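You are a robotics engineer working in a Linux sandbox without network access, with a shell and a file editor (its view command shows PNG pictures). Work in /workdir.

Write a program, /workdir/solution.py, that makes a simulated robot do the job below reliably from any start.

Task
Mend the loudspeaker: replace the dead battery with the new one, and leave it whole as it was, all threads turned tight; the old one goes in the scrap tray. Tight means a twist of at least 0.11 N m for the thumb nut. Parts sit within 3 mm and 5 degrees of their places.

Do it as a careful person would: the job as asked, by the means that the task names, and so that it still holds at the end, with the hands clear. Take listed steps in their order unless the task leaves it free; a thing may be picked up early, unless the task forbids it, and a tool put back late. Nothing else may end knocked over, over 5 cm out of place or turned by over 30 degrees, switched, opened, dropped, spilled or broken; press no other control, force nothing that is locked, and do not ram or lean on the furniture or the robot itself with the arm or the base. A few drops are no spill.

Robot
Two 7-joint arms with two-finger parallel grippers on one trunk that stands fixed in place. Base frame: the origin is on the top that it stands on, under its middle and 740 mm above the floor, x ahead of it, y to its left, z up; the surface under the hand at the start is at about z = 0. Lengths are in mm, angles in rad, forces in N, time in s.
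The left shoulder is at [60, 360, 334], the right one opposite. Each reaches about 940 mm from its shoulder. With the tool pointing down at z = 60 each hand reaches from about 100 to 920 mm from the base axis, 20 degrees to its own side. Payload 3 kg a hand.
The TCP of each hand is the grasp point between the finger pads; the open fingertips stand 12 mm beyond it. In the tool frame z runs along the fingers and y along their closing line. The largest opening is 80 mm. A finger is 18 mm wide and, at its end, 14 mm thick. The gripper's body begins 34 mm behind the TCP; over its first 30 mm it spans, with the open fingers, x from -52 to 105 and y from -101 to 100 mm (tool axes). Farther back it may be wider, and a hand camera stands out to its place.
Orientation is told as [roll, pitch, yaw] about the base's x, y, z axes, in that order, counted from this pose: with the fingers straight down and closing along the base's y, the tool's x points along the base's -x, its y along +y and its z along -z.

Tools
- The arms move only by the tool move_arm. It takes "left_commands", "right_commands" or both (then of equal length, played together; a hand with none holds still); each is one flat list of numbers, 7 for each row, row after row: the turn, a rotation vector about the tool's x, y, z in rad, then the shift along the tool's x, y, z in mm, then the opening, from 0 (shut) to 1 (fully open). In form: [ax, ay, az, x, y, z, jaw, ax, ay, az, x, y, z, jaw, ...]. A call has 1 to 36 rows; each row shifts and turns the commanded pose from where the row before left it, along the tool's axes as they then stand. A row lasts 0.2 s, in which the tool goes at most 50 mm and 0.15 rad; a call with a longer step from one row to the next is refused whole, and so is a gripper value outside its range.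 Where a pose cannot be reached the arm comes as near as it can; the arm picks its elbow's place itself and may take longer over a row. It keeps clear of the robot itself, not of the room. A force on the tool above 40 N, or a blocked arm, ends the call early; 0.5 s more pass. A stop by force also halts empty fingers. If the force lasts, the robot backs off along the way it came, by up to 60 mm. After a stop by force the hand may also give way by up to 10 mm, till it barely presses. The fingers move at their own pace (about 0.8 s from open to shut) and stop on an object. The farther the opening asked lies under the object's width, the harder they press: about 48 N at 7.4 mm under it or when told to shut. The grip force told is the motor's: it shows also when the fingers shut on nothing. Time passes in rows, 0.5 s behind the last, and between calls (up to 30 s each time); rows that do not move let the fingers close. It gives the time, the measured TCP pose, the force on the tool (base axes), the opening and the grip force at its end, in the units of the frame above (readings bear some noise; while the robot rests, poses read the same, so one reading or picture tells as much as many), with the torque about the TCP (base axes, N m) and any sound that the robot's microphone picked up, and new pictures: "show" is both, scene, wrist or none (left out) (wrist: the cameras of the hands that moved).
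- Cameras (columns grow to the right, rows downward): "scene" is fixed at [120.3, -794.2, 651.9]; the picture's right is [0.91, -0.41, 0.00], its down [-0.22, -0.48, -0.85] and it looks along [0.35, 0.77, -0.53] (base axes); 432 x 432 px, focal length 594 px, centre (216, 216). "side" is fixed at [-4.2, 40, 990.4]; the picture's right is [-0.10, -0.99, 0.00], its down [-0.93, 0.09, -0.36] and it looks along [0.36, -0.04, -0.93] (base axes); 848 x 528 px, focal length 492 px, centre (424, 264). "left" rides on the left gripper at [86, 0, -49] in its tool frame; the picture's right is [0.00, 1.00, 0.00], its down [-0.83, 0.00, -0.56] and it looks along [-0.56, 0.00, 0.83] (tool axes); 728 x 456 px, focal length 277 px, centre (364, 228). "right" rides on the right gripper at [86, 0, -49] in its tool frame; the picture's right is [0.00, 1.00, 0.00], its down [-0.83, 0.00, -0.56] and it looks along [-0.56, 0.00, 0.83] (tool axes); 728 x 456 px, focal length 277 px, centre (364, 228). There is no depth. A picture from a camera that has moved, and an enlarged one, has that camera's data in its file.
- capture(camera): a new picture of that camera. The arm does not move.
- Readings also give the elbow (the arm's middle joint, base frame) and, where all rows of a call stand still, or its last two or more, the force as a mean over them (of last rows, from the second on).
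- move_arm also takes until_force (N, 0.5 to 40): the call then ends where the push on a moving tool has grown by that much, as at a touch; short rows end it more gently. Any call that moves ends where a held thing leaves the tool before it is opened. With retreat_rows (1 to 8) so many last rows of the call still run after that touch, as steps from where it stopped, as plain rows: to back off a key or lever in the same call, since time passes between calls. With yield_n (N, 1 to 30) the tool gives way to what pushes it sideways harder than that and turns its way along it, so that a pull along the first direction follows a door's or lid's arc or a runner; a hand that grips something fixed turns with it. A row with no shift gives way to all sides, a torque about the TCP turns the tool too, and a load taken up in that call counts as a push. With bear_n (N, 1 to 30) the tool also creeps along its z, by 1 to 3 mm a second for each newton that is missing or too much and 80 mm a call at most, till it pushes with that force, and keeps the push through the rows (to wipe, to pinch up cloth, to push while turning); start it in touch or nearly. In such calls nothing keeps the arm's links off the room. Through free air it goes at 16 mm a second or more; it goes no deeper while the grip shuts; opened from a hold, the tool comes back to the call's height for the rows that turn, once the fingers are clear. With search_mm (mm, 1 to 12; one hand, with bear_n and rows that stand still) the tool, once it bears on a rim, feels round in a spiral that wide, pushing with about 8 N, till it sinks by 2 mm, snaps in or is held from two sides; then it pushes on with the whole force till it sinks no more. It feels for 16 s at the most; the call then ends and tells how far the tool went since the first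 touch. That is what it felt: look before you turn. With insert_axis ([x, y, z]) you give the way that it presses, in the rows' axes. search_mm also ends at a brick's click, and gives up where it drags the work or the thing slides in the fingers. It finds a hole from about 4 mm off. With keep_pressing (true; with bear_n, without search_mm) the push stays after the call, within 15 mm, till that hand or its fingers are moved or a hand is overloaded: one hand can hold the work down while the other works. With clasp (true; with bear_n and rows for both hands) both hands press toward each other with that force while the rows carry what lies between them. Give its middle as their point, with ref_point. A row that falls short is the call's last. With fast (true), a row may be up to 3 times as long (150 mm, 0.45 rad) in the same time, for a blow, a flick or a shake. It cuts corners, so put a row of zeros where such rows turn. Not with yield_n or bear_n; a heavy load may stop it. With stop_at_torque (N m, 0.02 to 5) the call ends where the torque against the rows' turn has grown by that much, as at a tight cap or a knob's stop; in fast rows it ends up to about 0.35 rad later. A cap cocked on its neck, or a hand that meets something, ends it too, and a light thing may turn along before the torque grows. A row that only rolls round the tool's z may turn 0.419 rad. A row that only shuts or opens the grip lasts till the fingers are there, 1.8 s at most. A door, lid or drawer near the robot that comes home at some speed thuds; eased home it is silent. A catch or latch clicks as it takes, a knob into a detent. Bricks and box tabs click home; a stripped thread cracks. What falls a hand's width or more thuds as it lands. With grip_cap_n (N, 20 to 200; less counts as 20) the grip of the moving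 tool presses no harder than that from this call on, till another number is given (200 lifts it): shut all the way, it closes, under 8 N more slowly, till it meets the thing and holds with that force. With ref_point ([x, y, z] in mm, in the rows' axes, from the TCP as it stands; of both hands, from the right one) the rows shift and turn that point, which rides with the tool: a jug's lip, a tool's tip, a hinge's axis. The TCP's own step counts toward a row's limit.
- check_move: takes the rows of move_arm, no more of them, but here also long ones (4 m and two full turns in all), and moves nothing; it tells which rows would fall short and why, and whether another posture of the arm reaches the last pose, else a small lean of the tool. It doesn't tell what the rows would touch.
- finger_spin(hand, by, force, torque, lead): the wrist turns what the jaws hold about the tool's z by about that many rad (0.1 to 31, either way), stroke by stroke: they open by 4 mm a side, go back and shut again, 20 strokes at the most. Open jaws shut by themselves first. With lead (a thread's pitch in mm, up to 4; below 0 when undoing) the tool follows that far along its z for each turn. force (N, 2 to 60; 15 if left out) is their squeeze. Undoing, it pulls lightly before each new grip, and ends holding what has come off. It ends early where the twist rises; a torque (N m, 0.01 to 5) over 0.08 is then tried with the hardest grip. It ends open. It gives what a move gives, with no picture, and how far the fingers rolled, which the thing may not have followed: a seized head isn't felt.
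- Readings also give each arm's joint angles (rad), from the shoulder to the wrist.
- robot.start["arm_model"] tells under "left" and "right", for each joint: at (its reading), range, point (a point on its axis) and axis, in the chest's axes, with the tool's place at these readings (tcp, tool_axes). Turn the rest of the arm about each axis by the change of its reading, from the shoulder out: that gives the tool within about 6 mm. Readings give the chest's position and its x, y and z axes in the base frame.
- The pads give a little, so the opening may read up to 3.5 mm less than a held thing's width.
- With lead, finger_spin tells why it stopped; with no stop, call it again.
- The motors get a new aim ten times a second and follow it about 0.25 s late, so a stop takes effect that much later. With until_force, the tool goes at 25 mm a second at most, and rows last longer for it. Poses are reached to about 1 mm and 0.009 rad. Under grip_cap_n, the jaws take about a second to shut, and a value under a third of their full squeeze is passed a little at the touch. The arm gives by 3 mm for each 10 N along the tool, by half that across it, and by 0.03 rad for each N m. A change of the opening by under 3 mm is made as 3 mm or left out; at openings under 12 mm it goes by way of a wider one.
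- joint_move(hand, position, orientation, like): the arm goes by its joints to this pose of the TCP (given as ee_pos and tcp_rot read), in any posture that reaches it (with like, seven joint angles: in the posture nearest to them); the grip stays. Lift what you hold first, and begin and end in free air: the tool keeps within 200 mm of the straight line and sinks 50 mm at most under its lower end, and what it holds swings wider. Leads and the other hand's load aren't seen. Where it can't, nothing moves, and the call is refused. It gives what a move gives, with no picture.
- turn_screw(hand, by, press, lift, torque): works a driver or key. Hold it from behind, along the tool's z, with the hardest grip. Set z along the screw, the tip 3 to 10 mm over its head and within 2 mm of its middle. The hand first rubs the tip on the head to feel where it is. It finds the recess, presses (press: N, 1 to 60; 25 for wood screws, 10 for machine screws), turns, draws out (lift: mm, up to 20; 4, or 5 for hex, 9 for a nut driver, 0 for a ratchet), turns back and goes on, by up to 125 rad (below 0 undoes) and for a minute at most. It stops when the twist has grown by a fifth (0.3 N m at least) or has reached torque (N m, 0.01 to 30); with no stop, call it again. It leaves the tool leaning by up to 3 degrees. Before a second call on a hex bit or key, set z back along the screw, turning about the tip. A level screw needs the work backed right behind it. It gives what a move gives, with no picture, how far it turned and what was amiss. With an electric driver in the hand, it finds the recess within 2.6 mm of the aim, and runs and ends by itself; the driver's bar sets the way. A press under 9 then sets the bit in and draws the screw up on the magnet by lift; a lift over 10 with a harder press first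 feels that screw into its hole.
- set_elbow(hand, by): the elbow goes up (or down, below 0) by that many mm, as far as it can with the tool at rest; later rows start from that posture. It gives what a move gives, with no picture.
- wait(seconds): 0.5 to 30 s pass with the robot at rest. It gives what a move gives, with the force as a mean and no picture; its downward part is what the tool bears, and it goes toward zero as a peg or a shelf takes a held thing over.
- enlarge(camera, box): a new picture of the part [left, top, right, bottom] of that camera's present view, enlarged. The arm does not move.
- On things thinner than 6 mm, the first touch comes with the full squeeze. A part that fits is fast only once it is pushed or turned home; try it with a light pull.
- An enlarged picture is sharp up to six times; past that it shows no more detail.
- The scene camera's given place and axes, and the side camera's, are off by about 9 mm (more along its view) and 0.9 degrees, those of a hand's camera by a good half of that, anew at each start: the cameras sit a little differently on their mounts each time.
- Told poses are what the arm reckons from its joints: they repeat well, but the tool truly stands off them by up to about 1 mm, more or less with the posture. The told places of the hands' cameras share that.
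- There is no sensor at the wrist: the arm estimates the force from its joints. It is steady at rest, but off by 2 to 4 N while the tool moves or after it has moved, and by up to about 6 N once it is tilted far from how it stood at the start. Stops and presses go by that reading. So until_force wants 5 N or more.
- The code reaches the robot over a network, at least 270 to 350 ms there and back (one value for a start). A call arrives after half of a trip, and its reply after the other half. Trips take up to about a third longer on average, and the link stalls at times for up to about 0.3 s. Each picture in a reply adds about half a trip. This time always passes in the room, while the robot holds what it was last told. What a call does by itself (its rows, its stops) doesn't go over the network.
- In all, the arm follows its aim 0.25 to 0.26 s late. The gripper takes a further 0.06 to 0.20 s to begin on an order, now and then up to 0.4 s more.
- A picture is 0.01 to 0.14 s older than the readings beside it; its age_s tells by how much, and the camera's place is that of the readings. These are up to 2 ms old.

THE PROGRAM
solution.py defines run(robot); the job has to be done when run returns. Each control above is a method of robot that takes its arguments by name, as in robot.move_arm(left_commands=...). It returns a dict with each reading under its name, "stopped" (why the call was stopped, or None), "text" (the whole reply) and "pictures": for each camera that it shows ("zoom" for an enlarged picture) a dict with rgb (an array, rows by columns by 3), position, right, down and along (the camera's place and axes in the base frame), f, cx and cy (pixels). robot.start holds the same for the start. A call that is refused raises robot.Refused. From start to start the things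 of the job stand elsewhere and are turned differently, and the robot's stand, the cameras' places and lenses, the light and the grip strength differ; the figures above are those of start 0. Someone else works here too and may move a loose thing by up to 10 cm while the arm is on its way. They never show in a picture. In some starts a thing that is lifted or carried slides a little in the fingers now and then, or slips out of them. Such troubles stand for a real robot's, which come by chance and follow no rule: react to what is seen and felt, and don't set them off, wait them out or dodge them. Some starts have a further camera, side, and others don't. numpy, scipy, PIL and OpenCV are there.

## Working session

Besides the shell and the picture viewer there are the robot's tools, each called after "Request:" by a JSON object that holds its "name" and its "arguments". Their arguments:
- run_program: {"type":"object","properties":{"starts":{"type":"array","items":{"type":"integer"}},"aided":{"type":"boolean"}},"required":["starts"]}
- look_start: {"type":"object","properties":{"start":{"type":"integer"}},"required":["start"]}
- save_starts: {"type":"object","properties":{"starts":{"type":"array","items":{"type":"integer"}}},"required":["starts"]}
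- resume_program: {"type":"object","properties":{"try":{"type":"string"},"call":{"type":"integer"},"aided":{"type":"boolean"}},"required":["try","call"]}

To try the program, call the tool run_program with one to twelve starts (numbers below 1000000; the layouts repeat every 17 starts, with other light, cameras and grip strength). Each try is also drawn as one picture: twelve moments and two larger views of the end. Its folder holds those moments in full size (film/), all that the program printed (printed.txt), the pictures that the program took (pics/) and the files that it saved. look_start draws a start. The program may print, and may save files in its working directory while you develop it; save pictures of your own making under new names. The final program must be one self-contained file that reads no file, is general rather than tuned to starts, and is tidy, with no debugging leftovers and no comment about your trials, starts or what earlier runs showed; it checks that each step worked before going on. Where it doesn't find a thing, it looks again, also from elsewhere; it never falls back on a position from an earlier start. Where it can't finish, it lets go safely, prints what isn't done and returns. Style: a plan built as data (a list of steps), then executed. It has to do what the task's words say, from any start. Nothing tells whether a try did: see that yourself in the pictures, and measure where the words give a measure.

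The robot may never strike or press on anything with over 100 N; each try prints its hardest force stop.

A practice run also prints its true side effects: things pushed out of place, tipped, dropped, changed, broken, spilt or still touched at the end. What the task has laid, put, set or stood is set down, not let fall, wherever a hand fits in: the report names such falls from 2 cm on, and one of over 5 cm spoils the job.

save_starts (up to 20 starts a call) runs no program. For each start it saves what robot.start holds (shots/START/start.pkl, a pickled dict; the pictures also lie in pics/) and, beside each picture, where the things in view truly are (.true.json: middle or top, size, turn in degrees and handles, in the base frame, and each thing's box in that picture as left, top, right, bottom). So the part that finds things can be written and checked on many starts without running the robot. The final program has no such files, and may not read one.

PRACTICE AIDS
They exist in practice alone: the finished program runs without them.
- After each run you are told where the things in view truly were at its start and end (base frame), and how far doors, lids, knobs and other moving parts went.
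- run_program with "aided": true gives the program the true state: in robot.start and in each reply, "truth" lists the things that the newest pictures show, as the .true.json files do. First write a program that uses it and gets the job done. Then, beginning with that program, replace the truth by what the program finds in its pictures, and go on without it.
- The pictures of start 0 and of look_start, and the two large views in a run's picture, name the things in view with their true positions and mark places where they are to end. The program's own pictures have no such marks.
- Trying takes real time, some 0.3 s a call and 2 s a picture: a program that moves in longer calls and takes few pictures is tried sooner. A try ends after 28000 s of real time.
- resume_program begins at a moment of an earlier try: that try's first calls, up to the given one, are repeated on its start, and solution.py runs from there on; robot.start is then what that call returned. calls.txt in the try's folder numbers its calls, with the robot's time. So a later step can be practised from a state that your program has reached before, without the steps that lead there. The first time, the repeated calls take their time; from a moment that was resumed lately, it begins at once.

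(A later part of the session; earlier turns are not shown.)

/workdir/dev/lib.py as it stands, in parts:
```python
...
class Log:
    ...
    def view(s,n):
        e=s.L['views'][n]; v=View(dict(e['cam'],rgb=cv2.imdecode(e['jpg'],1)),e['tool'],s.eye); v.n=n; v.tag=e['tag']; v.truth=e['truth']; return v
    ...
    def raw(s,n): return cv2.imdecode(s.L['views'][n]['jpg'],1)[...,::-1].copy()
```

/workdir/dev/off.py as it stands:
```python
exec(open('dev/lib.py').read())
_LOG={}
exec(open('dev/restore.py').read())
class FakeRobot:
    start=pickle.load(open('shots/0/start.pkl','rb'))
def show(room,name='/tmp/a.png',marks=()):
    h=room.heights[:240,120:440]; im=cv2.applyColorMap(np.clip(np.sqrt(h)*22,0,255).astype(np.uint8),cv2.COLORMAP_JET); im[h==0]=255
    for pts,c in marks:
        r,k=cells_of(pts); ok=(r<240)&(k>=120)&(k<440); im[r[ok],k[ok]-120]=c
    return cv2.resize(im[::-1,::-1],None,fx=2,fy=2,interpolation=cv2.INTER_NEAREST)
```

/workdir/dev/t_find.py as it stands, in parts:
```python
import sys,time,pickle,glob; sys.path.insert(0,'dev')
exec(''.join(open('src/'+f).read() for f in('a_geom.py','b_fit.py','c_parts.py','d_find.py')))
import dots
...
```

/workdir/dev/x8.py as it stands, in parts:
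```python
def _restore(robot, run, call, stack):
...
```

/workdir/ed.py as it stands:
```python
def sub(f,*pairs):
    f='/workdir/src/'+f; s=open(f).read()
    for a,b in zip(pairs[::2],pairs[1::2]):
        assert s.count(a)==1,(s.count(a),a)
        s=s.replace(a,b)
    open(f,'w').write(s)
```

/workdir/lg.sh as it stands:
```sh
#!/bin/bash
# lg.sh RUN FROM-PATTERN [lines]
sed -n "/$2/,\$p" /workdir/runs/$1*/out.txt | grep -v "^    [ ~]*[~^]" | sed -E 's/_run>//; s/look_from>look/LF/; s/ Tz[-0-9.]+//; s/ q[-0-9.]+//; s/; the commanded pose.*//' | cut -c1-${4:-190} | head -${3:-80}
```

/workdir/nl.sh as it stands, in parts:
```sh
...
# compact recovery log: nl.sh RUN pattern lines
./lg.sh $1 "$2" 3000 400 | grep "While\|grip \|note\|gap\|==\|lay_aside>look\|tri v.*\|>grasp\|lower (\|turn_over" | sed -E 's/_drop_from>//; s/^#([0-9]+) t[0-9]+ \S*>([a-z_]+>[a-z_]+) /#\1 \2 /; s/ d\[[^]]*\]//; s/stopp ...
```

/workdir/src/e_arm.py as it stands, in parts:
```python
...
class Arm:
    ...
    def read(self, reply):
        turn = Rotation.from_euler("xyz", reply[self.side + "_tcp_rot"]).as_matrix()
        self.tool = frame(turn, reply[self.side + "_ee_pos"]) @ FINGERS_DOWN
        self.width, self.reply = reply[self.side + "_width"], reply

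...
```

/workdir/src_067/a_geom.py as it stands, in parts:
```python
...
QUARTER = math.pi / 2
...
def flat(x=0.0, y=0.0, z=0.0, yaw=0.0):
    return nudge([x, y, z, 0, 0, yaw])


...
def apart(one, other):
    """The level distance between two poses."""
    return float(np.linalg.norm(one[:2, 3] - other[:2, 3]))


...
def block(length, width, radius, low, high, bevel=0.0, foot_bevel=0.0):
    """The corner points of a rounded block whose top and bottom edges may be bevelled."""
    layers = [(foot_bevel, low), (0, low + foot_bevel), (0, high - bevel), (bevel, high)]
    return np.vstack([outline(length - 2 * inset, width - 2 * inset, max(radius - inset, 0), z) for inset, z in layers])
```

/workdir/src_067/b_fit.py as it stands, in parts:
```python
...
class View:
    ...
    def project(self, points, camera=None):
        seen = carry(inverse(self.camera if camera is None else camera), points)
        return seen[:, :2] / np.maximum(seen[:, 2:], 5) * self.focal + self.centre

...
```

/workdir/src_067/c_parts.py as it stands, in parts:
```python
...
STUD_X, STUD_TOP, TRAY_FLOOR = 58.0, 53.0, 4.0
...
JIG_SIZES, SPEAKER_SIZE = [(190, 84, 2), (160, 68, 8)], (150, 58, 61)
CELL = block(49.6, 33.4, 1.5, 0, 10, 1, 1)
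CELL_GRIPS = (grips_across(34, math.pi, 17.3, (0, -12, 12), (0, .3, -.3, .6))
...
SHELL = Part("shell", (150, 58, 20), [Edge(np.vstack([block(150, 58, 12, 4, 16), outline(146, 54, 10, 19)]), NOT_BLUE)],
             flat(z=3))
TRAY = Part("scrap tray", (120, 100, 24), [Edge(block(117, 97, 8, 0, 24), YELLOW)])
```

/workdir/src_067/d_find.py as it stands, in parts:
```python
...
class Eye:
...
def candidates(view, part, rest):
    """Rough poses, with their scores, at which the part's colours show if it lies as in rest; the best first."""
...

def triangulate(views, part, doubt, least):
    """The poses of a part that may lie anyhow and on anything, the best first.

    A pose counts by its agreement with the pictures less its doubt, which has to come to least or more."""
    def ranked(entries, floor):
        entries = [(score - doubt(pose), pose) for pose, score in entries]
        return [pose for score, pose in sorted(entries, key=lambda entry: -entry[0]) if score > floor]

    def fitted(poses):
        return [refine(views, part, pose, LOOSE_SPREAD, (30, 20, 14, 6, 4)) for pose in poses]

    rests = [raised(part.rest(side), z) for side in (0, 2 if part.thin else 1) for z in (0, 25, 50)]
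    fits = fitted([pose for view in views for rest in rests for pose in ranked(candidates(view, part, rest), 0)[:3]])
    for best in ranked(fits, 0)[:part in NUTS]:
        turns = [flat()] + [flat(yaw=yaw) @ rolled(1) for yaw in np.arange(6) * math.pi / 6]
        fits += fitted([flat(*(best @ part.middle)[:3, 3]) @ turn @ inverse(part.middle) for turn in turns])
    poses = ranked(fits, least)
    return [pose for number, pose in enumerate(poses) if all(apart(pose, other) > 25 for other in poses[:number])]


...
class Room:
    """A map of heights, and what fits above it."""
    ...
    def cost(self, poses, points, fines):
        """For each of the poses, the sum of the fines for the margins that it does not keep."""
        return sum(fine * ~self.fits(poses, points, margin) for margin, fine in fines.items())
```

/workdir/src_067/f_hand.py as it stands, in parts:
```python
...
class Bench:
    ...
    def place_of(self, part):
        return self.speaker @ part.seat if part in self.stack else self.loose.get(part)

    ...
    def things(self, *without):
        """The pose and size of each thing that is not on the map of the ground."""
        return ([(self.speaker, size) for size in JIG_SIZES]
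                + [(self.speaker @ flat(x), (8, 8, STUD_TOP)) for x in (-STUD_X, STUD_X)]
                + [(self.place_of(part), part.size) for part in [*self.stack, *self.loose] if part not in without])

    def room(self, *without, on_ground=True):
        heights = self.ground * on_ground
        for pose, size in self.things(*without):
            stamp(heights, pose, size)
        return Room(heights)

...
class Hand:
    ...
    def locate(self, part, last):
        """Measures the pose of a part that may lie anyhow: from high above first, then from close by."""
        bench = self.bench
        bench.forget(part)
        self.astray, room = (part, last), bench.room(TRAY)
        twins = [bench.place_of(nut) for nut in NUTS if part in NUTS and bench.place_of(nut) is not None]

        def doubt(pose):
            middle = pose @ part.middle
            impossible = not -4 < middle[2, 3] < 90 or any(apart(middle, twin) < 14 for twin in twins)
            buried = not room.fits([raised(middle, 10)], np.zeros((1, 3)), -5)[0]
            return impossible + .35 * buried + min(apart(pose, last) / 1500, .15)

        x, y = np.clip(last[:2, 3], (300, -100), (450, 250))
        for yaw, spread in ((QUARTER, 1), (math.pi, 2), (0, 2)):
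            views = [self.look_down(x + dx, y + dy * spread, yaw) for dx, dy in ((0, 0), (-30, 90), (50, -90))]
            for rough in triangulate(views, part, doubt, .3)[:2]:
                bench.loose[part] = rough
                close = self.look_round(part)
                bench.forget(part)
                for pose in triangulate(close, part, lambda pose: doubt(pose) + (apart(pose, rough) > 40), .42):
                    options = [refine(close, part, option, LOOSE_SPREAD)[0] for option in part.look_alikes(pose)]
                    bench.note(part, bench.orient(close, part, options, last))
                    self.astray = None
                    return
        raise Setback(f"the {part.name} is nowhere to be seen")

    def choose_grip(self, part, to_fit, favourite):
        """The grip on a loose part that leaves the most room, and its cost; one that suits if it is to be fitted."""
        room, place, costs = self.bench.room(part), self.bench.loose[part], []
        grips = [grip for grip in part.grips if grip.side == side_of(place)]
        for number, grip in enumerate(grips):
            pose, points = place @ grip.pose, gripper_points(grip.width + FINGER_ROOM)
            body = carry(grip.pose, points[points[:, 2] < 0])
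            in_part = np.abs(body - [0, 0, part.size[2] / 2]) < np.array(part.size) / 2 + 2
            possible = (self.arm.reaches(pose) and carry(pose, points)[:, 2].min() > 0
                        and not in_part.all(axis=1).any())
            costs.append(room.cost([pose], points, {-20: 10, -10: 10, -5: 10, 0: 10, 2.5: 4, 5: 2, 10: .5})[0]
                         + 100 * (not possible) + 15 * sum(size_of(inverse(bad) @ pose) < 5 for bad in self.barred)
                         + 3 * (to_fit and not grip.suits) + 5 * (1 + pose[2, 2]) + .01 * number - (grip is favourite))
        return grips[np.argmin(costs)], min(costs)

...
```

```bash
cd /workdir; ./lg.sh 067_start92 "DROPPING new" 140 500 | grep -v "look_down\|spot\|   fit v\|inspect_speaker" | sed -E 's/_drop_from>//g; s/ d\[[^]]*\]//; s/recover>//; s/set_right>//; s/fit>bring>fetch>//; s/stopped in row ([0-9]+): the force on the tool passed its limit at 40 N.*/40N@\1/; s/TRUE.*//' | cut -c1-130 | head -44; ./lg.sh 067_start94 "DROPPING" 60 500 | grep "tri\|look_round" | head -8 | sed -E 's/_drop_from>//g; s/ d\[[^]]*\]//' | cut -c1-200
cat > /tmp/v.py <<'E'
exec(open('dev/off.py').read())
hand=_restore(FakeRobot,"067_start92",170,[SHELL]); 
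a=Log('067_start94'); n=[i for i,v in enumerate(a.L['views']) if 'locate' in v['tag']][0]
im=a.raw(n); q=a.view(n).project(np.array([[335,130,30.]]))[0].astype(int); im=cv2.resize(im[q[1]-60:q[1]+60,q[0]-60:q[0]+60],(480,480),interpolation=cv2.INTER_CUBIC)
cv2.imwrite('/tmp/a.png',np.hstack([show(hand.bench.room()),im]))
E
python3 /tmp/v.py
```

```text
While DROPPING new battery (412.4 -101.6 265.0 | -20.4 t0.1)
#124 t462 lay_aside>touch_down>lower>LF>look (422.8 -121.3 282.1 | 54.1 t34.4) F[-0.1, 0.4, 1.1] w57.0 heard: thud
#125 t466 lay_aside>touch_down>lower>LF>look (427.7 -132.2 281.6 | 46.2 t34.4) F[-0.9, -0.6, 1.3] w0.0
While trying to put in the new battery: the new battery slipped out of the fingers.
     tri v60 new battery ['(418.2 -112.4 7.3 | 148.2 t13.2) a0.99', '(305.4 68.1 10.6 | 89.1 t101.7) a0.82', '(306.1 42.9 12.8 | 8
#130 t488 locate>look_round>LF (418.1 -112.3 177.0 | 59.8 t0.2) F[-0.6, -0.3, 0.6] w79.8
#131 t493 locate>look_round>LF (347.5 -71.6 156.5 | 149.9 t29.0) F[-1.0, -0.6, 0.3] w79.8
#132 t500 locate>look_round>LF (418.2 -112.3 178.1 | -0.1 t0.2) F[-0.6, 0.3, 0.6] w79.8
     tri v63 new battery ['(419.8 -113.5 7.7 | 150.3 t13.9) a0.91'] 
     note new battery (418.6 -113.0 3.0 | -29.7 t14.3)
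     grip 6 0 False c46.6
     grip 6 0 False c46.6
#133 t511 inspect>LF (425.1 -111.3 93.5 | 151.4 t4.1) F[-3.4, -1.6, 5.2] w79.5 40N@32
While trying to put in the new battery: the arm was stopped: stopped in row 32 (right hand): the force on the tool passed its limi
     grip 0 0 True c46.7
     grip 0 0 True c46.7
#136 t527 inspect>LF (420.6 -116.3 84.7 | 150.4 t15.2) F[0.2, 0.4, 0.0] w79.8 40N@26
While trying to put in the new battery: the arm was stopped: stopped in row 26 (right hand): the force on the tool passed its limi
     grip 1 0 True c46.7
     grip 1 0 True c46.7
#140 t544 inspect>LF (433.3 -120.0 91.9 | 150.6 t14.5) F[-0.1, 0.2, 0.0] w79.8 40N@26
While trying to put in the new battery: the arm was stopped: stopped in row 26 (right hand): the force on the tool passed its limi
     grip 2 0 True c46.7
     grip 2 0 True c46.7
#143 t561 inspect>LF (412.9 -108.4 83.4 | 150.2 t14.1) F[-0.5, -0.4, 0.6] w79.8
     grip 2 0 True c45.7
     grip 7 0 False c46.6
     grip 7 0 False c46.6
#144 t566 inspect>LF (432.7 -119.7 77.2 | 152.2 t4.5) F[-0.6, -0.4, 0.5] w79.8
     grip 7 0 False c45.6
#145 t570 grasp (432.5 -119.9 28.1 | 151.6 t4.5) F[-1.5, -0.3, -0.5] w43.8 stopped in row 15: TOUCH
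While trying to put in the new battery: the fingers met something on their way to the new battery.
     grip 2 0 True c46.7
     grip 2 0 True c46.7
#148 t587 inspect>LF (412.9 -108.1 83.3 | 151.0 t14.3) F[-0.9, 0.8, 0.0] w79.8
     grip 2 0 True c45.7
     grip 8 0 False c46.6
     grip 8 0 False c46.6
#149 t593 inspect>LF (411.1 -108.4 82.7 | 151.9 t4.5) F[0.2, -0.3, 1.8] w79.8
     grip 8 0 False c45.6
#150 t597 grasp (413.7 -109.8 22.2 | 151.4 t4.3) F[-1.0, -0.1, 1.6] w43.8
#151 t599 grasp>look (413.6 -109.9 22.7 | 151.4 t4.3) F[-0.3, 0.7, 1.9] w0.0
#152 t600 grasp (413.6 -110.0 23.0 | 151.4 t4.4) F[-0.1, 0.1, 0.8] w44.1
While trying to put in the new battery: the fingers missed the new battery.
     tri v35 board ['(338.3 128.1 39.4 | 91.4 t76.7) a0.64'] TRUE [([340.0, 129.0, 31.0], -90.0, 76, [9.0, 54.0])]
#100 t343 recover>locate>look_round>LF (338.8 127.4 129.5 | 89.9 t0.3) F[-2.7, -1.5, 0.2] w79.9
#101 t347 recover>locate>look_round>LF (339.0 127.7 129.3 | 0.1 t0.3) F[-0.3, -0.3, -2.0] w79.9
#102 t354 recover>locate>look_round>LF (338.6 127.7 129.6 | 179.9 t0.3) F[-0.6, 0.1, 0.1] w79.9
     tri v38 board [] TRUE [([340.0, 129.0, 31.0], -90.0, 76, [9.0, 54.0])]
     tri v41 board ['(462.1 -439.6 29.3 | 95.9 t30.7) a0.88', '(464.4 -409.8 51.6 | 94.4 t34.5) a0.85', '(333.9 129.1 29.6 | 96.3 t48.3) a0.52'] TRUE [([340.0, 129.0, 31.0], -90.0, 76, [9.0, 54.0])]
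#108 t381 recover>locate>look_round>LF (461.6 -439.9 119.6 | -30.0 t0.1) F[-1.8, -0.3, 0.2] w79.9
#109 t388 recover>locate>look_round>LF (461.6 -357.6 178.8 | 90.1 t28.6) F[0.6, 2.1, 0.5] w79.9
```

View /tmp/a.png

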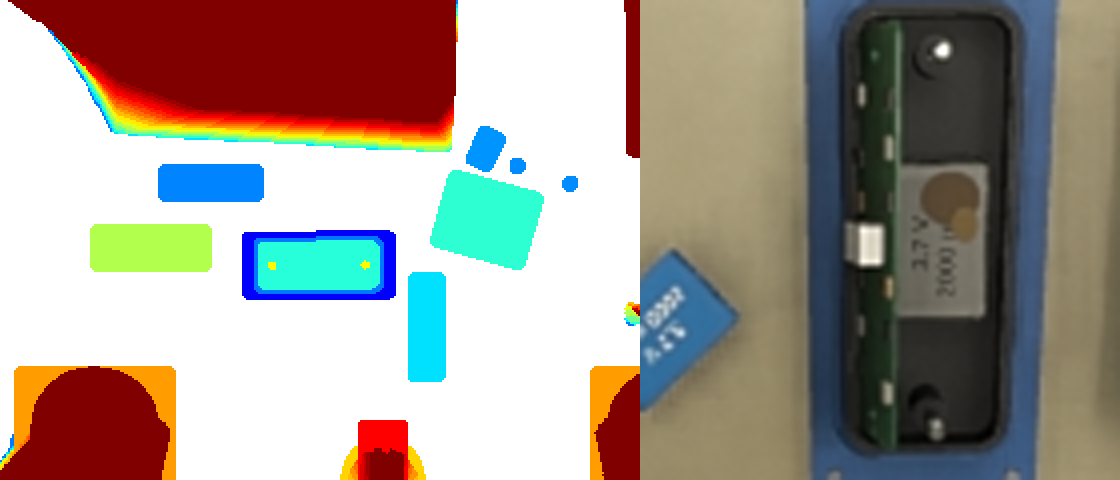

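```bash
cd /workdir; grep -A12 "DROPPING new" runs/067_start96/out.txt >/dev/null; ./nl.sh 067_start96 "DROPPING new" 16 120 | grep -v "tri v"; cat > _e.py <<'E'
from ed import sub
sub('d_find.py',
'def triangulate(views, part, doubt, least):','def triangulate(views, part, doubt, least, hints=()):',
'''    fits = fitted([pose for view in views for rest in rests for pose in ranked(candidates(view, part, rest), 0)[:3]])
''','''    fits = fitted([pose for view in views for rest in rests for pose in ranked(candidates(view, part, rest), 0)[:3]])
    fits += fitted(hints)
''')
sub('c_parts.py',
'''CELL = block(''','''TRAY_BLOCKS = ([(flat(), (120, 100, TRAY_FLOOR))] + [(flat(0, y), (120, 5, 24)) for y in (-47.5, 47.5)]
               + [(flat(x, 0, 0, QUARTER), (100, 5, 24)) for x in (-57.5, 57.5)])
CELL = block(''')
sub('f_hand.py',
'''                + [(self.place_of(part), part.size) for part in [*self.stack, *self.loose] if part not in without])
''','''                + [(self.place_of(part) @ pose, size) for part in [*self.stack, *self.loose] if part not in without
                   for pose, size in (TRAY_BLOCKS if part is TRAY else [(flat(), part.size)])])
''',
'''                for pose in triangulate(close, part, lambda pose: doubt(pose) + (apart(pose, rough) > 40), .42):''',
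'''                for pose in triangulate(close, part, lambda pose: doubt(pose) + (apart(pose, rough) > 40), .42, [rough]):''',
'''        room, place, costs = self.bench.room(part), self.bench.loose[part], []
''','''        room, ground, place, costs = self.bench.room(part), Room(self.bench.ground), self.bench.loose[part], []
''',
'''                         + 100 * (not possible) + 15''','''                         + ground.cost([pose], points, {-20: 40, -10: 20, -5: 10})[0]
                         + 100 * (not possible) + 15''')
E
python3 _e.py; rm _e.py; grep -n "^#126 \|^#125 " runs/067_start92/out.txt | cut -c1-50; grep -B1 -A3 "DROPPING board" runs/067_start94/out.txt | cut -c1-70; grep -A4 "DROPPING new" runs/067_start96/out.txt | cut -c1-70
```

```text
While DROPPING new battery (353.3 83.3 70.9 | -118.5 t0.1)
While trying to put in the new battery: the new battery slipped out of the fingers.
     note new battery (430.9 83.1 10 | 0 t180)
     grip 129 2 True c46.5
     grip 129 2 True c46.5
     grip 129 2 True c45.5
#137 set_right>grasp (438.1 93.2 50 | -127.8 t0.7) F[-0.4, 0, -0.3] w44.1 TOUCH
While trying to put in the new battery: the fingers met something on their way to the new battery.
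     grip 134 2 True c46.6
     grip 134 2 True c46.6
     grip 134 2 True c45.6
     grip 134 2 True c46.6
     grip 134 2 True c46.6
     grip 134 2 True c45.6
250:#125 t466 _run>fit>bring>fetch>lay_aside>touch
252:#126 t470 _run>survey>look_down>_drop_from>loo
     fit v33 board (318.9 129.0 29.0 | -89.7 t0.0) -> (319.5 129.1 28.
While DROPPING board (318.8 129.2 67.0 | -89.7 t0.2)
#95 t321 _run>remove>lay_aside>touch_down>lower>_drop_from>look_from>l
While trying to take out the board: the board slipped out of the finge
#96 t327 _run>survey>look_down>_drop_from>look_from>look (337.3 34.4 3
While DROPPING new battery (353.3 83.3 70.9 | -118.5 t0.1)
#127 t461 _run>fit>insert>lower>_drop_from>look_from>look>look (326.9 
While trying to put in the new battery: the new battery slipped out of
#128 t465 _run>survey>look_down>_drop_from>look_from>look (337.5 34.4 
     spot v57 scrap tray (298.7 -105.1 -0.0 | 101.2 t0.0)
```

```bash
cd /workdir; ls; wc -l src/*.py; cat build.sh mk.sh; ls dev; cat dev/x11.py dev/x12.py dev/restore.py
```

```text
build.sh
dev
ed.py
lg.sh
lst.py
mk.sh
nl.sh
pics
runs
shots
solution.py
src
src_025
src_038
src_039
src_054
src_058
src_067
st.sh
start0
v
  120 src/a_geom.py
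  142 src/b_fit.py
   88 src/c_parts.py
  230 src/d_find.py
  149 src/e_arm.py
  493 src/f_hand.py
  315 src/g_job.py
   59 src/z_debug.py
 1596 total
#!/bin/bash
cd /workdir
if [ "$1" = final ]; then cat src/[a-g]_*.py > solution.py; else cat src/[a-g]_*.py src/z_debug.py > solution.py; fi
python -m pyflakes solution.py 2>/dev/null; python -c "import solution" && wc -l solution.py
#!/bin/bash
cd /workdir; cat src/[a-g]_*.py src/z_debug.py $1 > solution.py; python -c "import solution"
base.py
bench.py
cal.py
cal2.py
cal3.py
chroma.py
dotcal.pkl
dotcal0.pkl
dots.py
dots2.py
dots3.py
dots4.py
edgecal.pkl
grid.py
ik.py
kin.py
lay.py
lib.py
off.py
old.py
q.py
restore.py
shapes.py
t1.py
t2.py
t3.py
t99.py
t99b.py
t_b.py
t_bend.py
t_face.py
t_find.py
t_nut.py
t_park.py
t_place.py
t_post.py
t_post2.py
t_s.py
t_search.py
t_shell.py
t_show.py
t_slide.py
t_tri.py
x1.py
x10.py
x11.py
x12.py
x2.py
x3.py
x4.py
x5.py
x6.py
x7.py
x8.py
x9.py
exec(open("/workdir/dev/restore.py").read())
def _run(robot):
    robot.start["pictures"].setdefault("right", pickle.load(open("/workdir/shots/0/start.pkl", "rb"))["pictures"]["right"])
    x, y, z = robot.start["right_ee_pos"]; t = robot.start["time_s"]
    if t > 990:   # jammed, or before the jam
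        hand = _restore(robot, "059_start88", 258, [SHELL, NEW_CELL, BOARD, PLATE, NUTS[0]]); b = hand.bench
        b.loose[COVER] = flat(107, 191, 0, math.radians(-107.2)); b.loose[NUTS[1]] = flat(234.7, 4.5) @ NUTS[1].rest(2)
        steps = PLAN[-3:]
    elif t < 400:  # before the shove
        hand = _restore(robot, "059_start88", 87, [SHELL, DEAD_CELL, BOARD, PLATE]); b = hand.bench
        b.loose[NUTS[1]] = flat(248.5, 54.8, 0, math.radians(129.7)); steps = [PLAN[4]]
    else:
        hand = _restore(robot, "059_start93", 207, [SHELL, NEW_CELL, BOARD, PLATE, NUTS[0]]); b = hand.bench
        b.loose.pop(NUTS[1], None); b.stack.append(NUTS[1])
        try:
            tight = tighten(hand, NUTS[1]); print("While tight", tight)
            hand.move([hand.arm.aim, *hand.arm.line(hand.arm.aim, raised(hand.arm.aim, 30), 15)], NUT_OPENING)
            unscrew(hand, NUTS[1]); hand.hold = NUTS[1].look_alikes(hand.hold)[2]
        except Setback as e: print("While", e)
        steps = PLAN[-3:]
    for s in steps:
        if not carry_out(s, hand, robot.Refused): print("Not done", s.aim); return
    print("The loudspeaker done")
exec(open("/workdir/dev/restore.py").read())
CALLS = (107, 92)
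def _run(robot):
    y = robot.start["right_ee_pos"][1]
    hand = _restore(robot, *(("059_start100", CALLS[0]) if y < 60 else ("059_start97", CALLS[1])), [SHELL, DEAD_CELL, BOARD]); b = hand.bench; arm = hand.arm
    L = pickle.load(open("/workdir/runs/%s/log.pkl" % ("059_start100" if y < 60 else "059_start97"), "rb"))
    hand.survey()
    pose = hand.inspect_speaker(BOARD); flipped = BOARD.look_alikes(pose)[2]
    grip = min([g for g in BOARD.grips if g.side == 2 and g.suits], key=lambda g: arm.twist(flipped @ g.pose))
    hand.look_from(raised(flipped @ grip.pose, 60), 80); hand.grasp(BOARD, flipped, grip)
    hand.turn_over()
    target = hand.free_places()[0] @ hand.resting(); hand.lower(target, 55); left = hand.let_go()
    hand.astray = (BOARD, left)
    for s in PLAN[6:10]:
        if not carry_out(s, hand, robot.Refused): print("Not done", s.aim); return
    print("The loudspeaker done")
def _restore(robot, run, call, stack):
    L = pickle.load(open("/workdir/runs/%s/log.pkl" % run, "rb"))
    hand = Hand(robot); _LOG["hand"] = hand; b = hand.bench
    hand.eye.mount, hand.eye.table_colour, b.ground = L["mount"], L["table"], L["ground"].astype(np.float32)
    P = {p.name: p for p in (COVER, *NUTS, PLATE, BOARD, DEAD_CELL, NEW_CELL, SHELL, TRAY)}
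    b.stack = stack
    for f in L["fits"]:
        e = L["views"][f["view"]]; p = P[f["part"]]
        if e["call"] > call: break
        if f["tag"].endswith("inspect_speaker") and p in (SHELL, PLATE, COVER): b.speaker = levelled(f["pose"] @ inverse(p.seat), 0)
        if f["tag"].endswith("inspect_speaker") and p in (BOARD, PLATE, COVER) and p not in b.faces:
            b.faces[p] = face_of(View(dict(e["cam"], rgb=cv2.imdecode(e["jpg"], 1)), e["tool"], hand.eye), p, f["pose"])
        if f["tag"].endswith("inspect") and p is NEW_CELL and p not in b.faces:
            v = View(dict(e["cam"], rgb=cv2.imdecode(e["jpg"], 1)), e["tool"], hand.eye)
            b.faces[p] = max([face_of(v, p, o) for o in p.look_alikes(f["pose"])[:2]], key=label_side)
        if f["tag"].endswith(("lay_aside", "inspect")) and p not in stack: b.loose[p] = f["pose"]
    for e in L["views"]:
        for o in e["truth"] or []:
            if e["call"] <= call and "centre" in o and o["name"] in ("scrap tray", "new battery") and P[o["name"]] not in stack and o["foot_top_z"][0] < 2:
                b.loose[P[o["name"]]] = flat(*o["centre"][:2], 0, math.radians(o["yaw"]))
    return hand
```

```bash
cd /workdir; diff -r src src_067
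```

```text
diff -r src/c_parts.py src_067/c_parts.py
56,57d55
< TRAY_BLOCKS = ([(flat(), (120, 100, TRAY_FLOOR))] + [(flat(0, y), (120, 5, 24)) for y in (-47.5, 47.5)]
<                + [(flat(x, 0, 0, QUARTER), (100, 5, 24)) for x in (-57.5, 57.5)])
diff -r src/d_find.py src_067/d_find.py
109c109
< def triangulate(views, part, doubt, least, hints=()):
---
> def triangulate(views, part, doubt, least):
122d121
<     fits += fitted(hints)
diff -r src/f_hand.py src_067/f_hand.py
31,32c31
<                 + [(self.place_of(part) @ pose, size) for part in [*self.stack, *self.loose] if part not in without
<                    for pose, size in (TRAY_BLOCKS if part is TRAY else [(flat(), part.size)])])
---
>                 + [(self.place_of(part), part.size) for part in [*self.stack, *self.loose] if part not in without])
207c206
<                 for pose in triangulate(close, part, lambda pose: doubt(pose) + (apart(pose, rough) > 40), .42, [rough]):
---
>                 for pose in triangulate(close, part, lambda pose: doubt(pose) + (apart(pose, rough) > 40), .42):
216c215
<         room, ground, place, costs = self.bench.room(part), Room(self.bench.ground), self.bench.loose[part], []
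---
>         room, place, costs = self.bench.room(part), self.bench.loose[part], []
225d223
<                          + ground.cost([pose], points, {-20: 40, -10: 20, -5: 10})[0]
```

```bash
cd /workdir; cat src/a_geom.py src/b_fit.py src/c_parts.py
```

```text
"""Replace the loudspeaker's dead battery with the right arm and its hand camera."""
import contextlib
import itertools
import math
from collections import namedtuple

import cv2
import numpy as np
from scipy import ndimage
from scipy.optimize import least_squares
from scipy.spatial.transform import Rotation

QUARTER = math.pi / 2
FINGERS_DOWN = np.diag([-1.0, 1.0, -1.0, 1.0])


class Setback(Exception):
    """A step did not work this time."""


# ---------------------------------------------------------------- poses (4 x 4, mm)

def frame(rotation, position):
    result = np.eye(4)
    result[:3, :3], result[:3, 3] = rotation, position
    return result


def nudge(step):
    """The pose that shifts by step[:3] and turns by the rotation vector step[3:]."""
    return frame(cv2.Rodrigues(np.array(step[3:6], float))[0], step[:3])


def step_of(pose):
    """The opposite of nudge."""
    return np.r_[pose[:3, 3], Rotation.from_matrix(pose[:3, :3]).as_rotvec()]


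def size_of(change):
    """A measure in mm for a change of pose; a turn counts as seen 25 mm from its axis."""
    return float(np.linalg.norm(step_of(change) * [1, 1, 1, 25, 25, 25]))


def flat(x=0.0, y=0.0, z=0.0, yaw=0.0):
    return nudge([x, y, z, 0, 0, yaw])


def hand_pose(x, y, z, yaw, pitch=0.0):
    """Fingers down; a positive pitch lifts the camera's side."""
    return flat(x, y, z, yaw) @ nudge([0, 0, 0, 0, pitch, 0]) @ FINGERS_DOWN


def inverse(pose):
    return frame(pose[:3, :3].T, -pose[:3, :3].T @ pose[:3, 3])


def carry(pose, points):
    return points @ pose[:3, :3].T + pose[:3, 3]


def raised(pose, height):
    return flat(z=height) @ pose


def wrap(angle, period=2 * math.pi):
    return (angle + period / 2) % period - period / 2


def yaw_of(pose):
    return math.atan2(pose[1, 0] - pose[0, 1], pose[0, 0] + pose[1, 1])


def tilt_of(pose):
    return math.acos(np.clip(pose[2, 2], -1, 1))


def levelled(pose, z):
    return flat(pose[0, 3], pose[1, 3], z, math.atan2(pose[1, 0], pose[0, 0]))


def lies_flat(pose):
    """Whether a part lies upright on the table."""
    return tilt_of(pose) < .01 and abs(pose[2, 3]) < .2


def rolled(quarters):
    """So many quarter turns about the x axis."""
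    return nudge([0, 0, 0, quarters * QUARTER, 0, 0])


def side_of(pose):
    """By how many quarter turns a part is rolled over."""
    return round(math.atan2(pose[2, 1], pose[2, 2]) / QUARTER) % 4


def apart(one, other):
    """The level distance between two poses."""
    return float(np.linalg.norm(one[:2, 3] - other[:2, 3]))


def outline(length, width, radius, z, x=0.0):
    """The corner points of a level rounded rectangle, counter-clockwise."""
    points = []
    for corner, (sx, sy) in enumerate([(1, 1), (-1, 1), (-1, -1), (1, -1)]):
        for angle in np.linspace(0, QUARTER, 9) + corner * QUARTER:
            points.append([x + sx * (length / 2 - radius) + radius * math.cos(angle),
                           sy * (width / 2 - radius) + radius * math.sin(angle), z])
    return np.array(points)


def circle(diameter, z, x=0.0):
    return outline(diameter, diameter, diameter / 2, z, x)


def block(length, width, radius, low, high, bevel=0.0, foot_bevel=0.0):
    """The corner points of a rounded block whose top and bottom edges may be bevelled."""
    layers = [(foot_bevel, low), (0, low + foot_bevel), (0, high - bevel), (bevel, high)]
    return np.vstack([outline(length - 2 * inset, width - 2 * inset, max(radius - inset, 0), z) for inset, z in layers])


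# ---------------------------------------------------------------- pictures

GAMMA = 2.2

# A colour is a list of soft limits (weights of log red, green and blue; threshold; softness),
# in a picture that is scaled so that the table top is neutral.
REDNESS, GREENNESS, BLUENESS = np.array([[1, -1, 0], [-.5, 1, -.5], [0, -1, 1]])
YELLOWNESS, BRIGHTNESS = np.array([[.5, .5, -1], [1 / 3] * 3])
RED = [(REDNESS, .27, .15), (BLUENESS, -.25, .15)]
GREEN = [(-REDNESS, .17, .1), (GREENNESS, .1, .08)]
BLUE = [(BLUENESS - REDNESS, .5, .15), (BLUENESS, .15, .1)]
YELLOW = [(YELLOWNESS, .5, .3), (-REDNESS, -.55, .2)]
BRASS = [(YELLOWNESS + .15 * BRIGHTNESS, .27, .17), (-REDNESS, -.55, .2)]
BLACK = [(-BRIGHTNESS, .85, .3), (REDNESS, -.35, .2), (-REDNESS, -.35, .2)]
DARK = [(-BRIGHTNESS, 1.4, .4)]
NOT_BLUE = [(REDNESS - BLUENESS, -.7, .25)]
GREY = [(-YELLOWNESS, .13, .08), (YELLOWNESS, -.55, .15), (BRIGHTNESS, -.95, .25), (REDNESS, -.3, .15)]

# An edge is the convex outline of some points as a camera sees it, with a colour on its inner side.
# face is 1 for an edge on a part's top, -1 for one on its underside, 0 for the part's own outline.
Edge = namedtuple("Edge", "points colour face", defaults=[0])


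def likeness(scaled, colour):
    """How much each pixel has the colour, from 0 to 1."""
    logs = np.log(scaled)
    return np.clip(np.min([.5 + (logs @ weights - level) / (2 * soft) for weights, level, soft in colour], 0), 0, 1)


class View:
    """A picture of the hand camera, and the pose of the tool when it was taken."""

    def __init__(self, picture, tool, eye):
        self.tool, self.eye = tool, eye
        self.focal, self.centre = picture["f"], np.array([picture["cx"], picture["cy"]]) - .5
        light = ((picture["rgb"] + 8.0) / (eye.table_colour + 8)).astype(np.float32) ** GAMMA
        self.scaled = cv2.GaussianBlur(light, (0, 0), .6) ** (1 / GAMMA)
        self.size = np.array(self.scaled.shape[1::-1])

    @property
    def camera(self):
        return self.tool @ self.eye.mount

    def project(self, points, camera=None):
        seen = carry(inverse(self.camera if camera is None else camera), points)
        return seen[:, :2] / np.maximum(seen[:, 2:], 5) * self.focal + self.centre

    def on_level(self, pixels, z):
        """Where the rays through these pixels meet the height z."""
        camera = self.camera
        rays = np.c_[(np.asarray(pixels, float) - self.centre) / self.focal, np.ones(len(pixels))] @ camera[:3, :3].T
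        return camera[:3, 3] + rays * ((z - camera[2, 3]) / np.minimum(rays[:, 2], -.05))[:, None]

    def shows(self, pixels, border=0):
        return np.all((pixels >= border) & (pixels <= self.size - 1 - border), axis=-1)

    def sample(self, pixels):
        return cv2.remap(self.scaled, pixels.astype(np.float32), None, cv2.INTER_LINEAR,
                         borderMode=cv2.BORDER_REPLICATE)

    def silhouette(self, points, margin=0):
        mask = np.zeros(self.scaled.shape[:2], np.uint8)
        hull = cv2.convexHull(np.clip(self.project(points), -5000, 5000).round().astype(np.int32))
        cv2.fillConvexPoly(mask, hull, 1)
        if margin:
            cv2.polylines(mask, [hull], True, 1, 2 * margin)
        return mask > 0

    def trace(self, edge, pose, reach):
        """Model points along an edge, with the picture's nearest matching edge points.

        Gives the model points, the edge's normals, the pixels found, and which were found."""
        corners = self.project(carry(pose, edge.points))
        order = cv2.convexHull(corners.astype(np.float32), returnPoints=False).ravel()
        sides = corners[np.roll(order, -1)] - corners[order]
        lengths = np.linalg.norm(sides, axis=1) + 1e-9
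        ends = np.cumsum(lengths)
        along = (np.arange(count := int(np.clip(ends[-1] / 3, 24, 240))) + .5) * ends[-1] / count
        side = np.searchsorted(ends, along)
        share = ((ends[side] - along) / lengths[side])[:, None]
        points = edge.points[order[side]] * share + edge.points[np.roll(order, -1)[side]] * (1 - share)
        pixels = self.project(carry(pose, points))
        normals = (sides / lengths[:, None])[side][:, ::-1] * [1, -1]
        ray = (inverse(pose) @ self.camera)[:3, 3] - edge.points.mean(0)
        inside = self.shows(pixels, 4) & (not edge.face or edge.face * ray[2] > .3 * np.linalg.norm(ray))
        if not inside.any():
            return points[:0], normals[:0], pixels[:0], inside[:0]
        points, pixels, normals = points[inside], pixels[inside], normals[inside]

        offsets = np.arange(-reach - 4, reach + 4.1, .5)
        profile = self.sample(pixels[:, None] + normals[:, None] * offsets[:, None])
        drop = ndimage.correlate1d(likeness(profile, edge.colour), [.2] * 5 + [0] + [-.2] * 5, axis=1, mode="nearest")
        drop[:, np.abs(offsets) > reach] = 0
        best = np.argmax(drop - .15 * np.abs(offsets) / reach, axis=1)
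        rows, light = np.arange(len(best)), profile ** GAMMA
        found = drop[rows, best] > .35
        change = light[rows, np.minimum(best + 4, len(offsets) - 1)] - light[rows, np.maximum(best - 3, 0)]
        steepness = np.maximum(np.einsum("nsc,nc->ns", np.gradient(light, axis=1), change), 1e-7) ** 2
        offset = offsets[best]
        for _ in range(3):
            weight = steepness * np.exp(-.5 * ((offsets - offset[:, None]) / 1.2) ** 2)
            offset = weight @ offsets / weight.sum(1)
        return points, normals, pixels + normals * offset[:, None], found


def align(sightings, spread, reaches):
    """Finds the parameters that lay model edges on the pictures' edges.

    A sighting is (view, edges, placing); placing(parameters) gives the part's pose and the camera's mount.
    spread is how far each parameter may lie from zero. Gives the parameters and the share of the edges
    in view that agree with the pictures."""
    spread = np.array(spread, float)
    values, agreement = np.zeros(len(spread)), 0.0
    for reach in reaches:
        matches, total = [], 0
        for view, edges, placing in sightings:
            pose, mount = placing(values)
            as_seen = view.camera @ inverse(view.tool @ mount) @ pose
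            points, normals, pixels, found = map(np.concatenate, zip(*[view.trace(e, as_seen, reach) for e in edges]))
            matches.append((view, placing, points[found], normals[found], pixels[found]))
            total += len(found)

        def misses(trial):
            result = []
            for view, placing, points, normals, pixels in matches:
                pose, mount = placing(trial)
                result.append(np.sum((view.project(carry(pose, points), view.tool @ mount) - pixels) * normals, 1))
            return np.concatenate(result)

        if len(misses(values)) < 12:
            return values, 0.0
        tolerance = max(.5, reach / 6)
        for turn in range(5):
            miss = misses(values)
            slope = np.array([misses(values + d) - miss for d in np.diag(spread) * 1e-3]).T * 1e3
            weight = 1 / (1 + (miss / (tolerance * (3 if turn == 0 else 1))) ** 2) / (2 * tolerance) ** 2
            values = values - spread * np.linalg.solve(slope.T * weight @ slope + np.eye(len(spread)),
                                                       slope.T * weight @ miss + values / spread)
        agreement = np.sum(np.abs(misses(values)) < .45 * reach) / max(total, 24)
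    return values, float(agreement)


# ---------------------------------------------------------------- the parts

# pose: the hand in the part's frame. width: between the pads. side: the side that the part has to lie on.
# suits: whether the part can be fitted from this grip or, from another side, turned toward upright.
Grip = namedtuple("Grip", "pose width side suits")


class Part:
    """Its frame lies in the middle of its underside, x along its length; the speaker's lies on the table.

    seat is its place in the speaker's frame, entry the height of its underside where it first meets the speaker."""

    def __init__(self, name, size, edges, seat=None, entry=0.0, grips=()):
        self.name, self.size, self.edges, self.seat, self.entry = name, size, edges, seat, entry
        low, high = edges[0].points[:, 2].min(), edges[0].points[:, 2].max()
        self.middle, self.section = flat(z=(low + high) / 2), (size[1], high - low)
        self.thin = high - low < size[1] / 5
        shifts = [0, *np.outer([size[0] / 4, size[0] / 2 - 10], [-1, 1]).ravel()] if size[0] > size[1] else [0]
        self.grips = [*grips, *[self.spare_grip(side, shift, pitch, flip) for side in range(4)
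                                for pitch in (0, -.3, .3, .6) for flip in (0, math.pi) for shift in shifts]]

    def look_alikes(self, pose):
        """The pose, and the three others that give the same outline."""
        return [pose @ self.middle @ flat(yaw=yaw) @ rolled(roll) @ inverse(self.middle)
                for roll in (0, 2) for yaw in (0, math.pi)]

    def on_table(self, turned):
        """Its pose when it is turned like that and touches the table at the origin."""
        turn = frame(turned[:3, :3], (0, 0, 0)) @ inverse(self.middle)
        return raised(turn, -carry(turn, body_of(self.size))[:, 2].min())

    def rest(self, side):
        return self.on_table(rolled(side))

    def spare_grip(self, side, shift, pitch=0.0, flip=0.0):
        """A grip across the part as it lies on that side."""
        width, height = self.section[::-1] if side % 2 else self.section
        above = height / 2 - np.clip(height - 1.5, 4.5, 20) + 12 * math.cos(pitch) + 9 * math.sin(abs(pitch))
        pose = self.middle @ rolled(-side) @ flat(yaw=flip) @ hand_pose(shift, 0, above, 0, pitch)
        return Grip(pose, width, side, side > 0 and pitch <= 0 and self.size[0] / 2 - shift > 36)


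def grips_across(width, yaw, height, shifts=(0,), pitches=(0, .3), suits=True):
    """The ways to grip an upright part across one width: the plain ones first, then turned round and leaning."""
    return [Grip(flat(yaw=yaw + flip) @ hand_pose(shift, 0, height, 0, pitch), width, 0, suits and not (flip or pitch))
            for pitch in pitches for flip in (0, math.pi) for shift in shifts]


def body_of(size):
    return block(size[0], size[1], size[0] / 2 if size[0] == size[1] else min(size[1] / 5, 10), 0, size[2])


STUD_X, STUD_TOP, TRAY_FLOOR = 58.0, 53.0, 4.0
THREAD_LEAD, THREAD_TURN, NUT_ON_STUD = .8 / math.tau, 38.0, 51.4  # mm for each rad; rad; mm
JIG_SIZES, SPEAKER_SIZE = [(190, 84, 2), (160, 68, 8)], (150, 58, 61)
TRAY_BLOCKS = ([(flat(), (120, 100, TRAY_FLOOR))] + [(flat(0, y), (120, 5, 24)) for y in (-47.5, 47.5)]
               + [(flat(x, 0, 0, QUARTER), (100, 5, 24)) for x in (-57.5, 57.5)])
CELL = block(49.6, 33.4, 1.5, 0, 10, 1, 1)
CELL_GRIPS = (grips_across(34, math.pi, 17.3, (0, -12, 12), (0, .3, -.3, .6))
              + grips_across(50, QUARTER, 17.3, (0, -7, 7), (0, .3, -.3, .6), suits=False))
NUT_TURNS = sorted(np.arange(-5, 7) * math.pi / 6, key=abs)
NUT_GRIPS = ([Grip(hand_pose(0, 0, height, math.pi + turn, pitch), 17.5, 0, not pitch)
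              for pitch, height in ((0, 14.3), (.3, 16)) for turn in NUT_TURNS]
             + [Grip(rolled(-side) @ hand_pose(0, -4.75 * (2 - side), 0, side * QUARTER + flip, pitch) @ flat(z=-10),
                     17.5, side, not flip) for side in (1, 3) for pitch in (0, -.3) for flip in (0, math.pi)]
             + [Grip(rolled(2) @ hand_pose(0, 0, -4.75, turn, -.42) @ flat(-2.5, 0, -11.7), 17.5, 2, True)
                for turn in NUT_TURNS])
NUT_TIPPING = .82  # the hand's pitch in setting down a nut that is not upright: the camera's side of it comes up
BORES = [Edge(circle(5.8, 9.5), DARK, 1), Edge(circle(6.2, 0), DARK, -1)]
CONES = [Edge(np.vstack([circle(41, 15.6, x), circle(40, 16.6, x)]), BLACK, 1) for x in (-26, 26)]

COVER = Part("cover", (150, 58, 41), [Edge(block(149.75, 57.75, 11.8, -.3, 40.75, 1), RED)],
             flat(z=19), 56, grips_across(58, math.pi, 26))
NUTS = [Part(name, (18, 18, 9.5), [Edge(block(17.6, 17.6, 8.8, 0, 9.5, .6, .6), BRASS)] + BORES,
             flat(x, 0, 46.7), STUD_TOP, NUT_GRIPS)
        for name, x in (("right nut", STUD_X), ("left nut", -STUD_X))]
PLATE = Part("driver plate", (136, 46, 16), [Edge(block(136, 46, 8.1, 11, 15.7, .4), GREY)] + CONES,
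             flat(z=30.8), STUD_TOP - 11, grips_across(46, math.pi, 21))
BOARD = Part("board", (132, 44, 9), [Edge(block(132, 44, 4, 0, 1.6), GREEN)],
             flat(z=29), STUD_TOP, grips_across(12, QUARTER, 15))
DEAD_CELL = Part("dead battery", (50, 34, 10), [Edge(CELL, GREY), Edge(block(50, 34, 1.5, 8.7, 10, 1), GREY, 1)],
                 flat(z=18), 23, CELL_GRIPS)
NEW_CELL = Part("new battery", (50, 34, 10), [Edge(CELL, BLUE)], flat(z=18), 23, CELL_GRIPS)
SHELL = Part("shell", (150, 58, 20), [Edge(np.vstack([block(150, 58, 12, 4, 16), outline(146, 54, 10, 19)]), NOT_BLUE)],
             flat(z=3))
TRAY = Part("scrap tray", (120, 100, 24), [Edge(block(117, 97, 8, 0, 24), YELLOW)])
```

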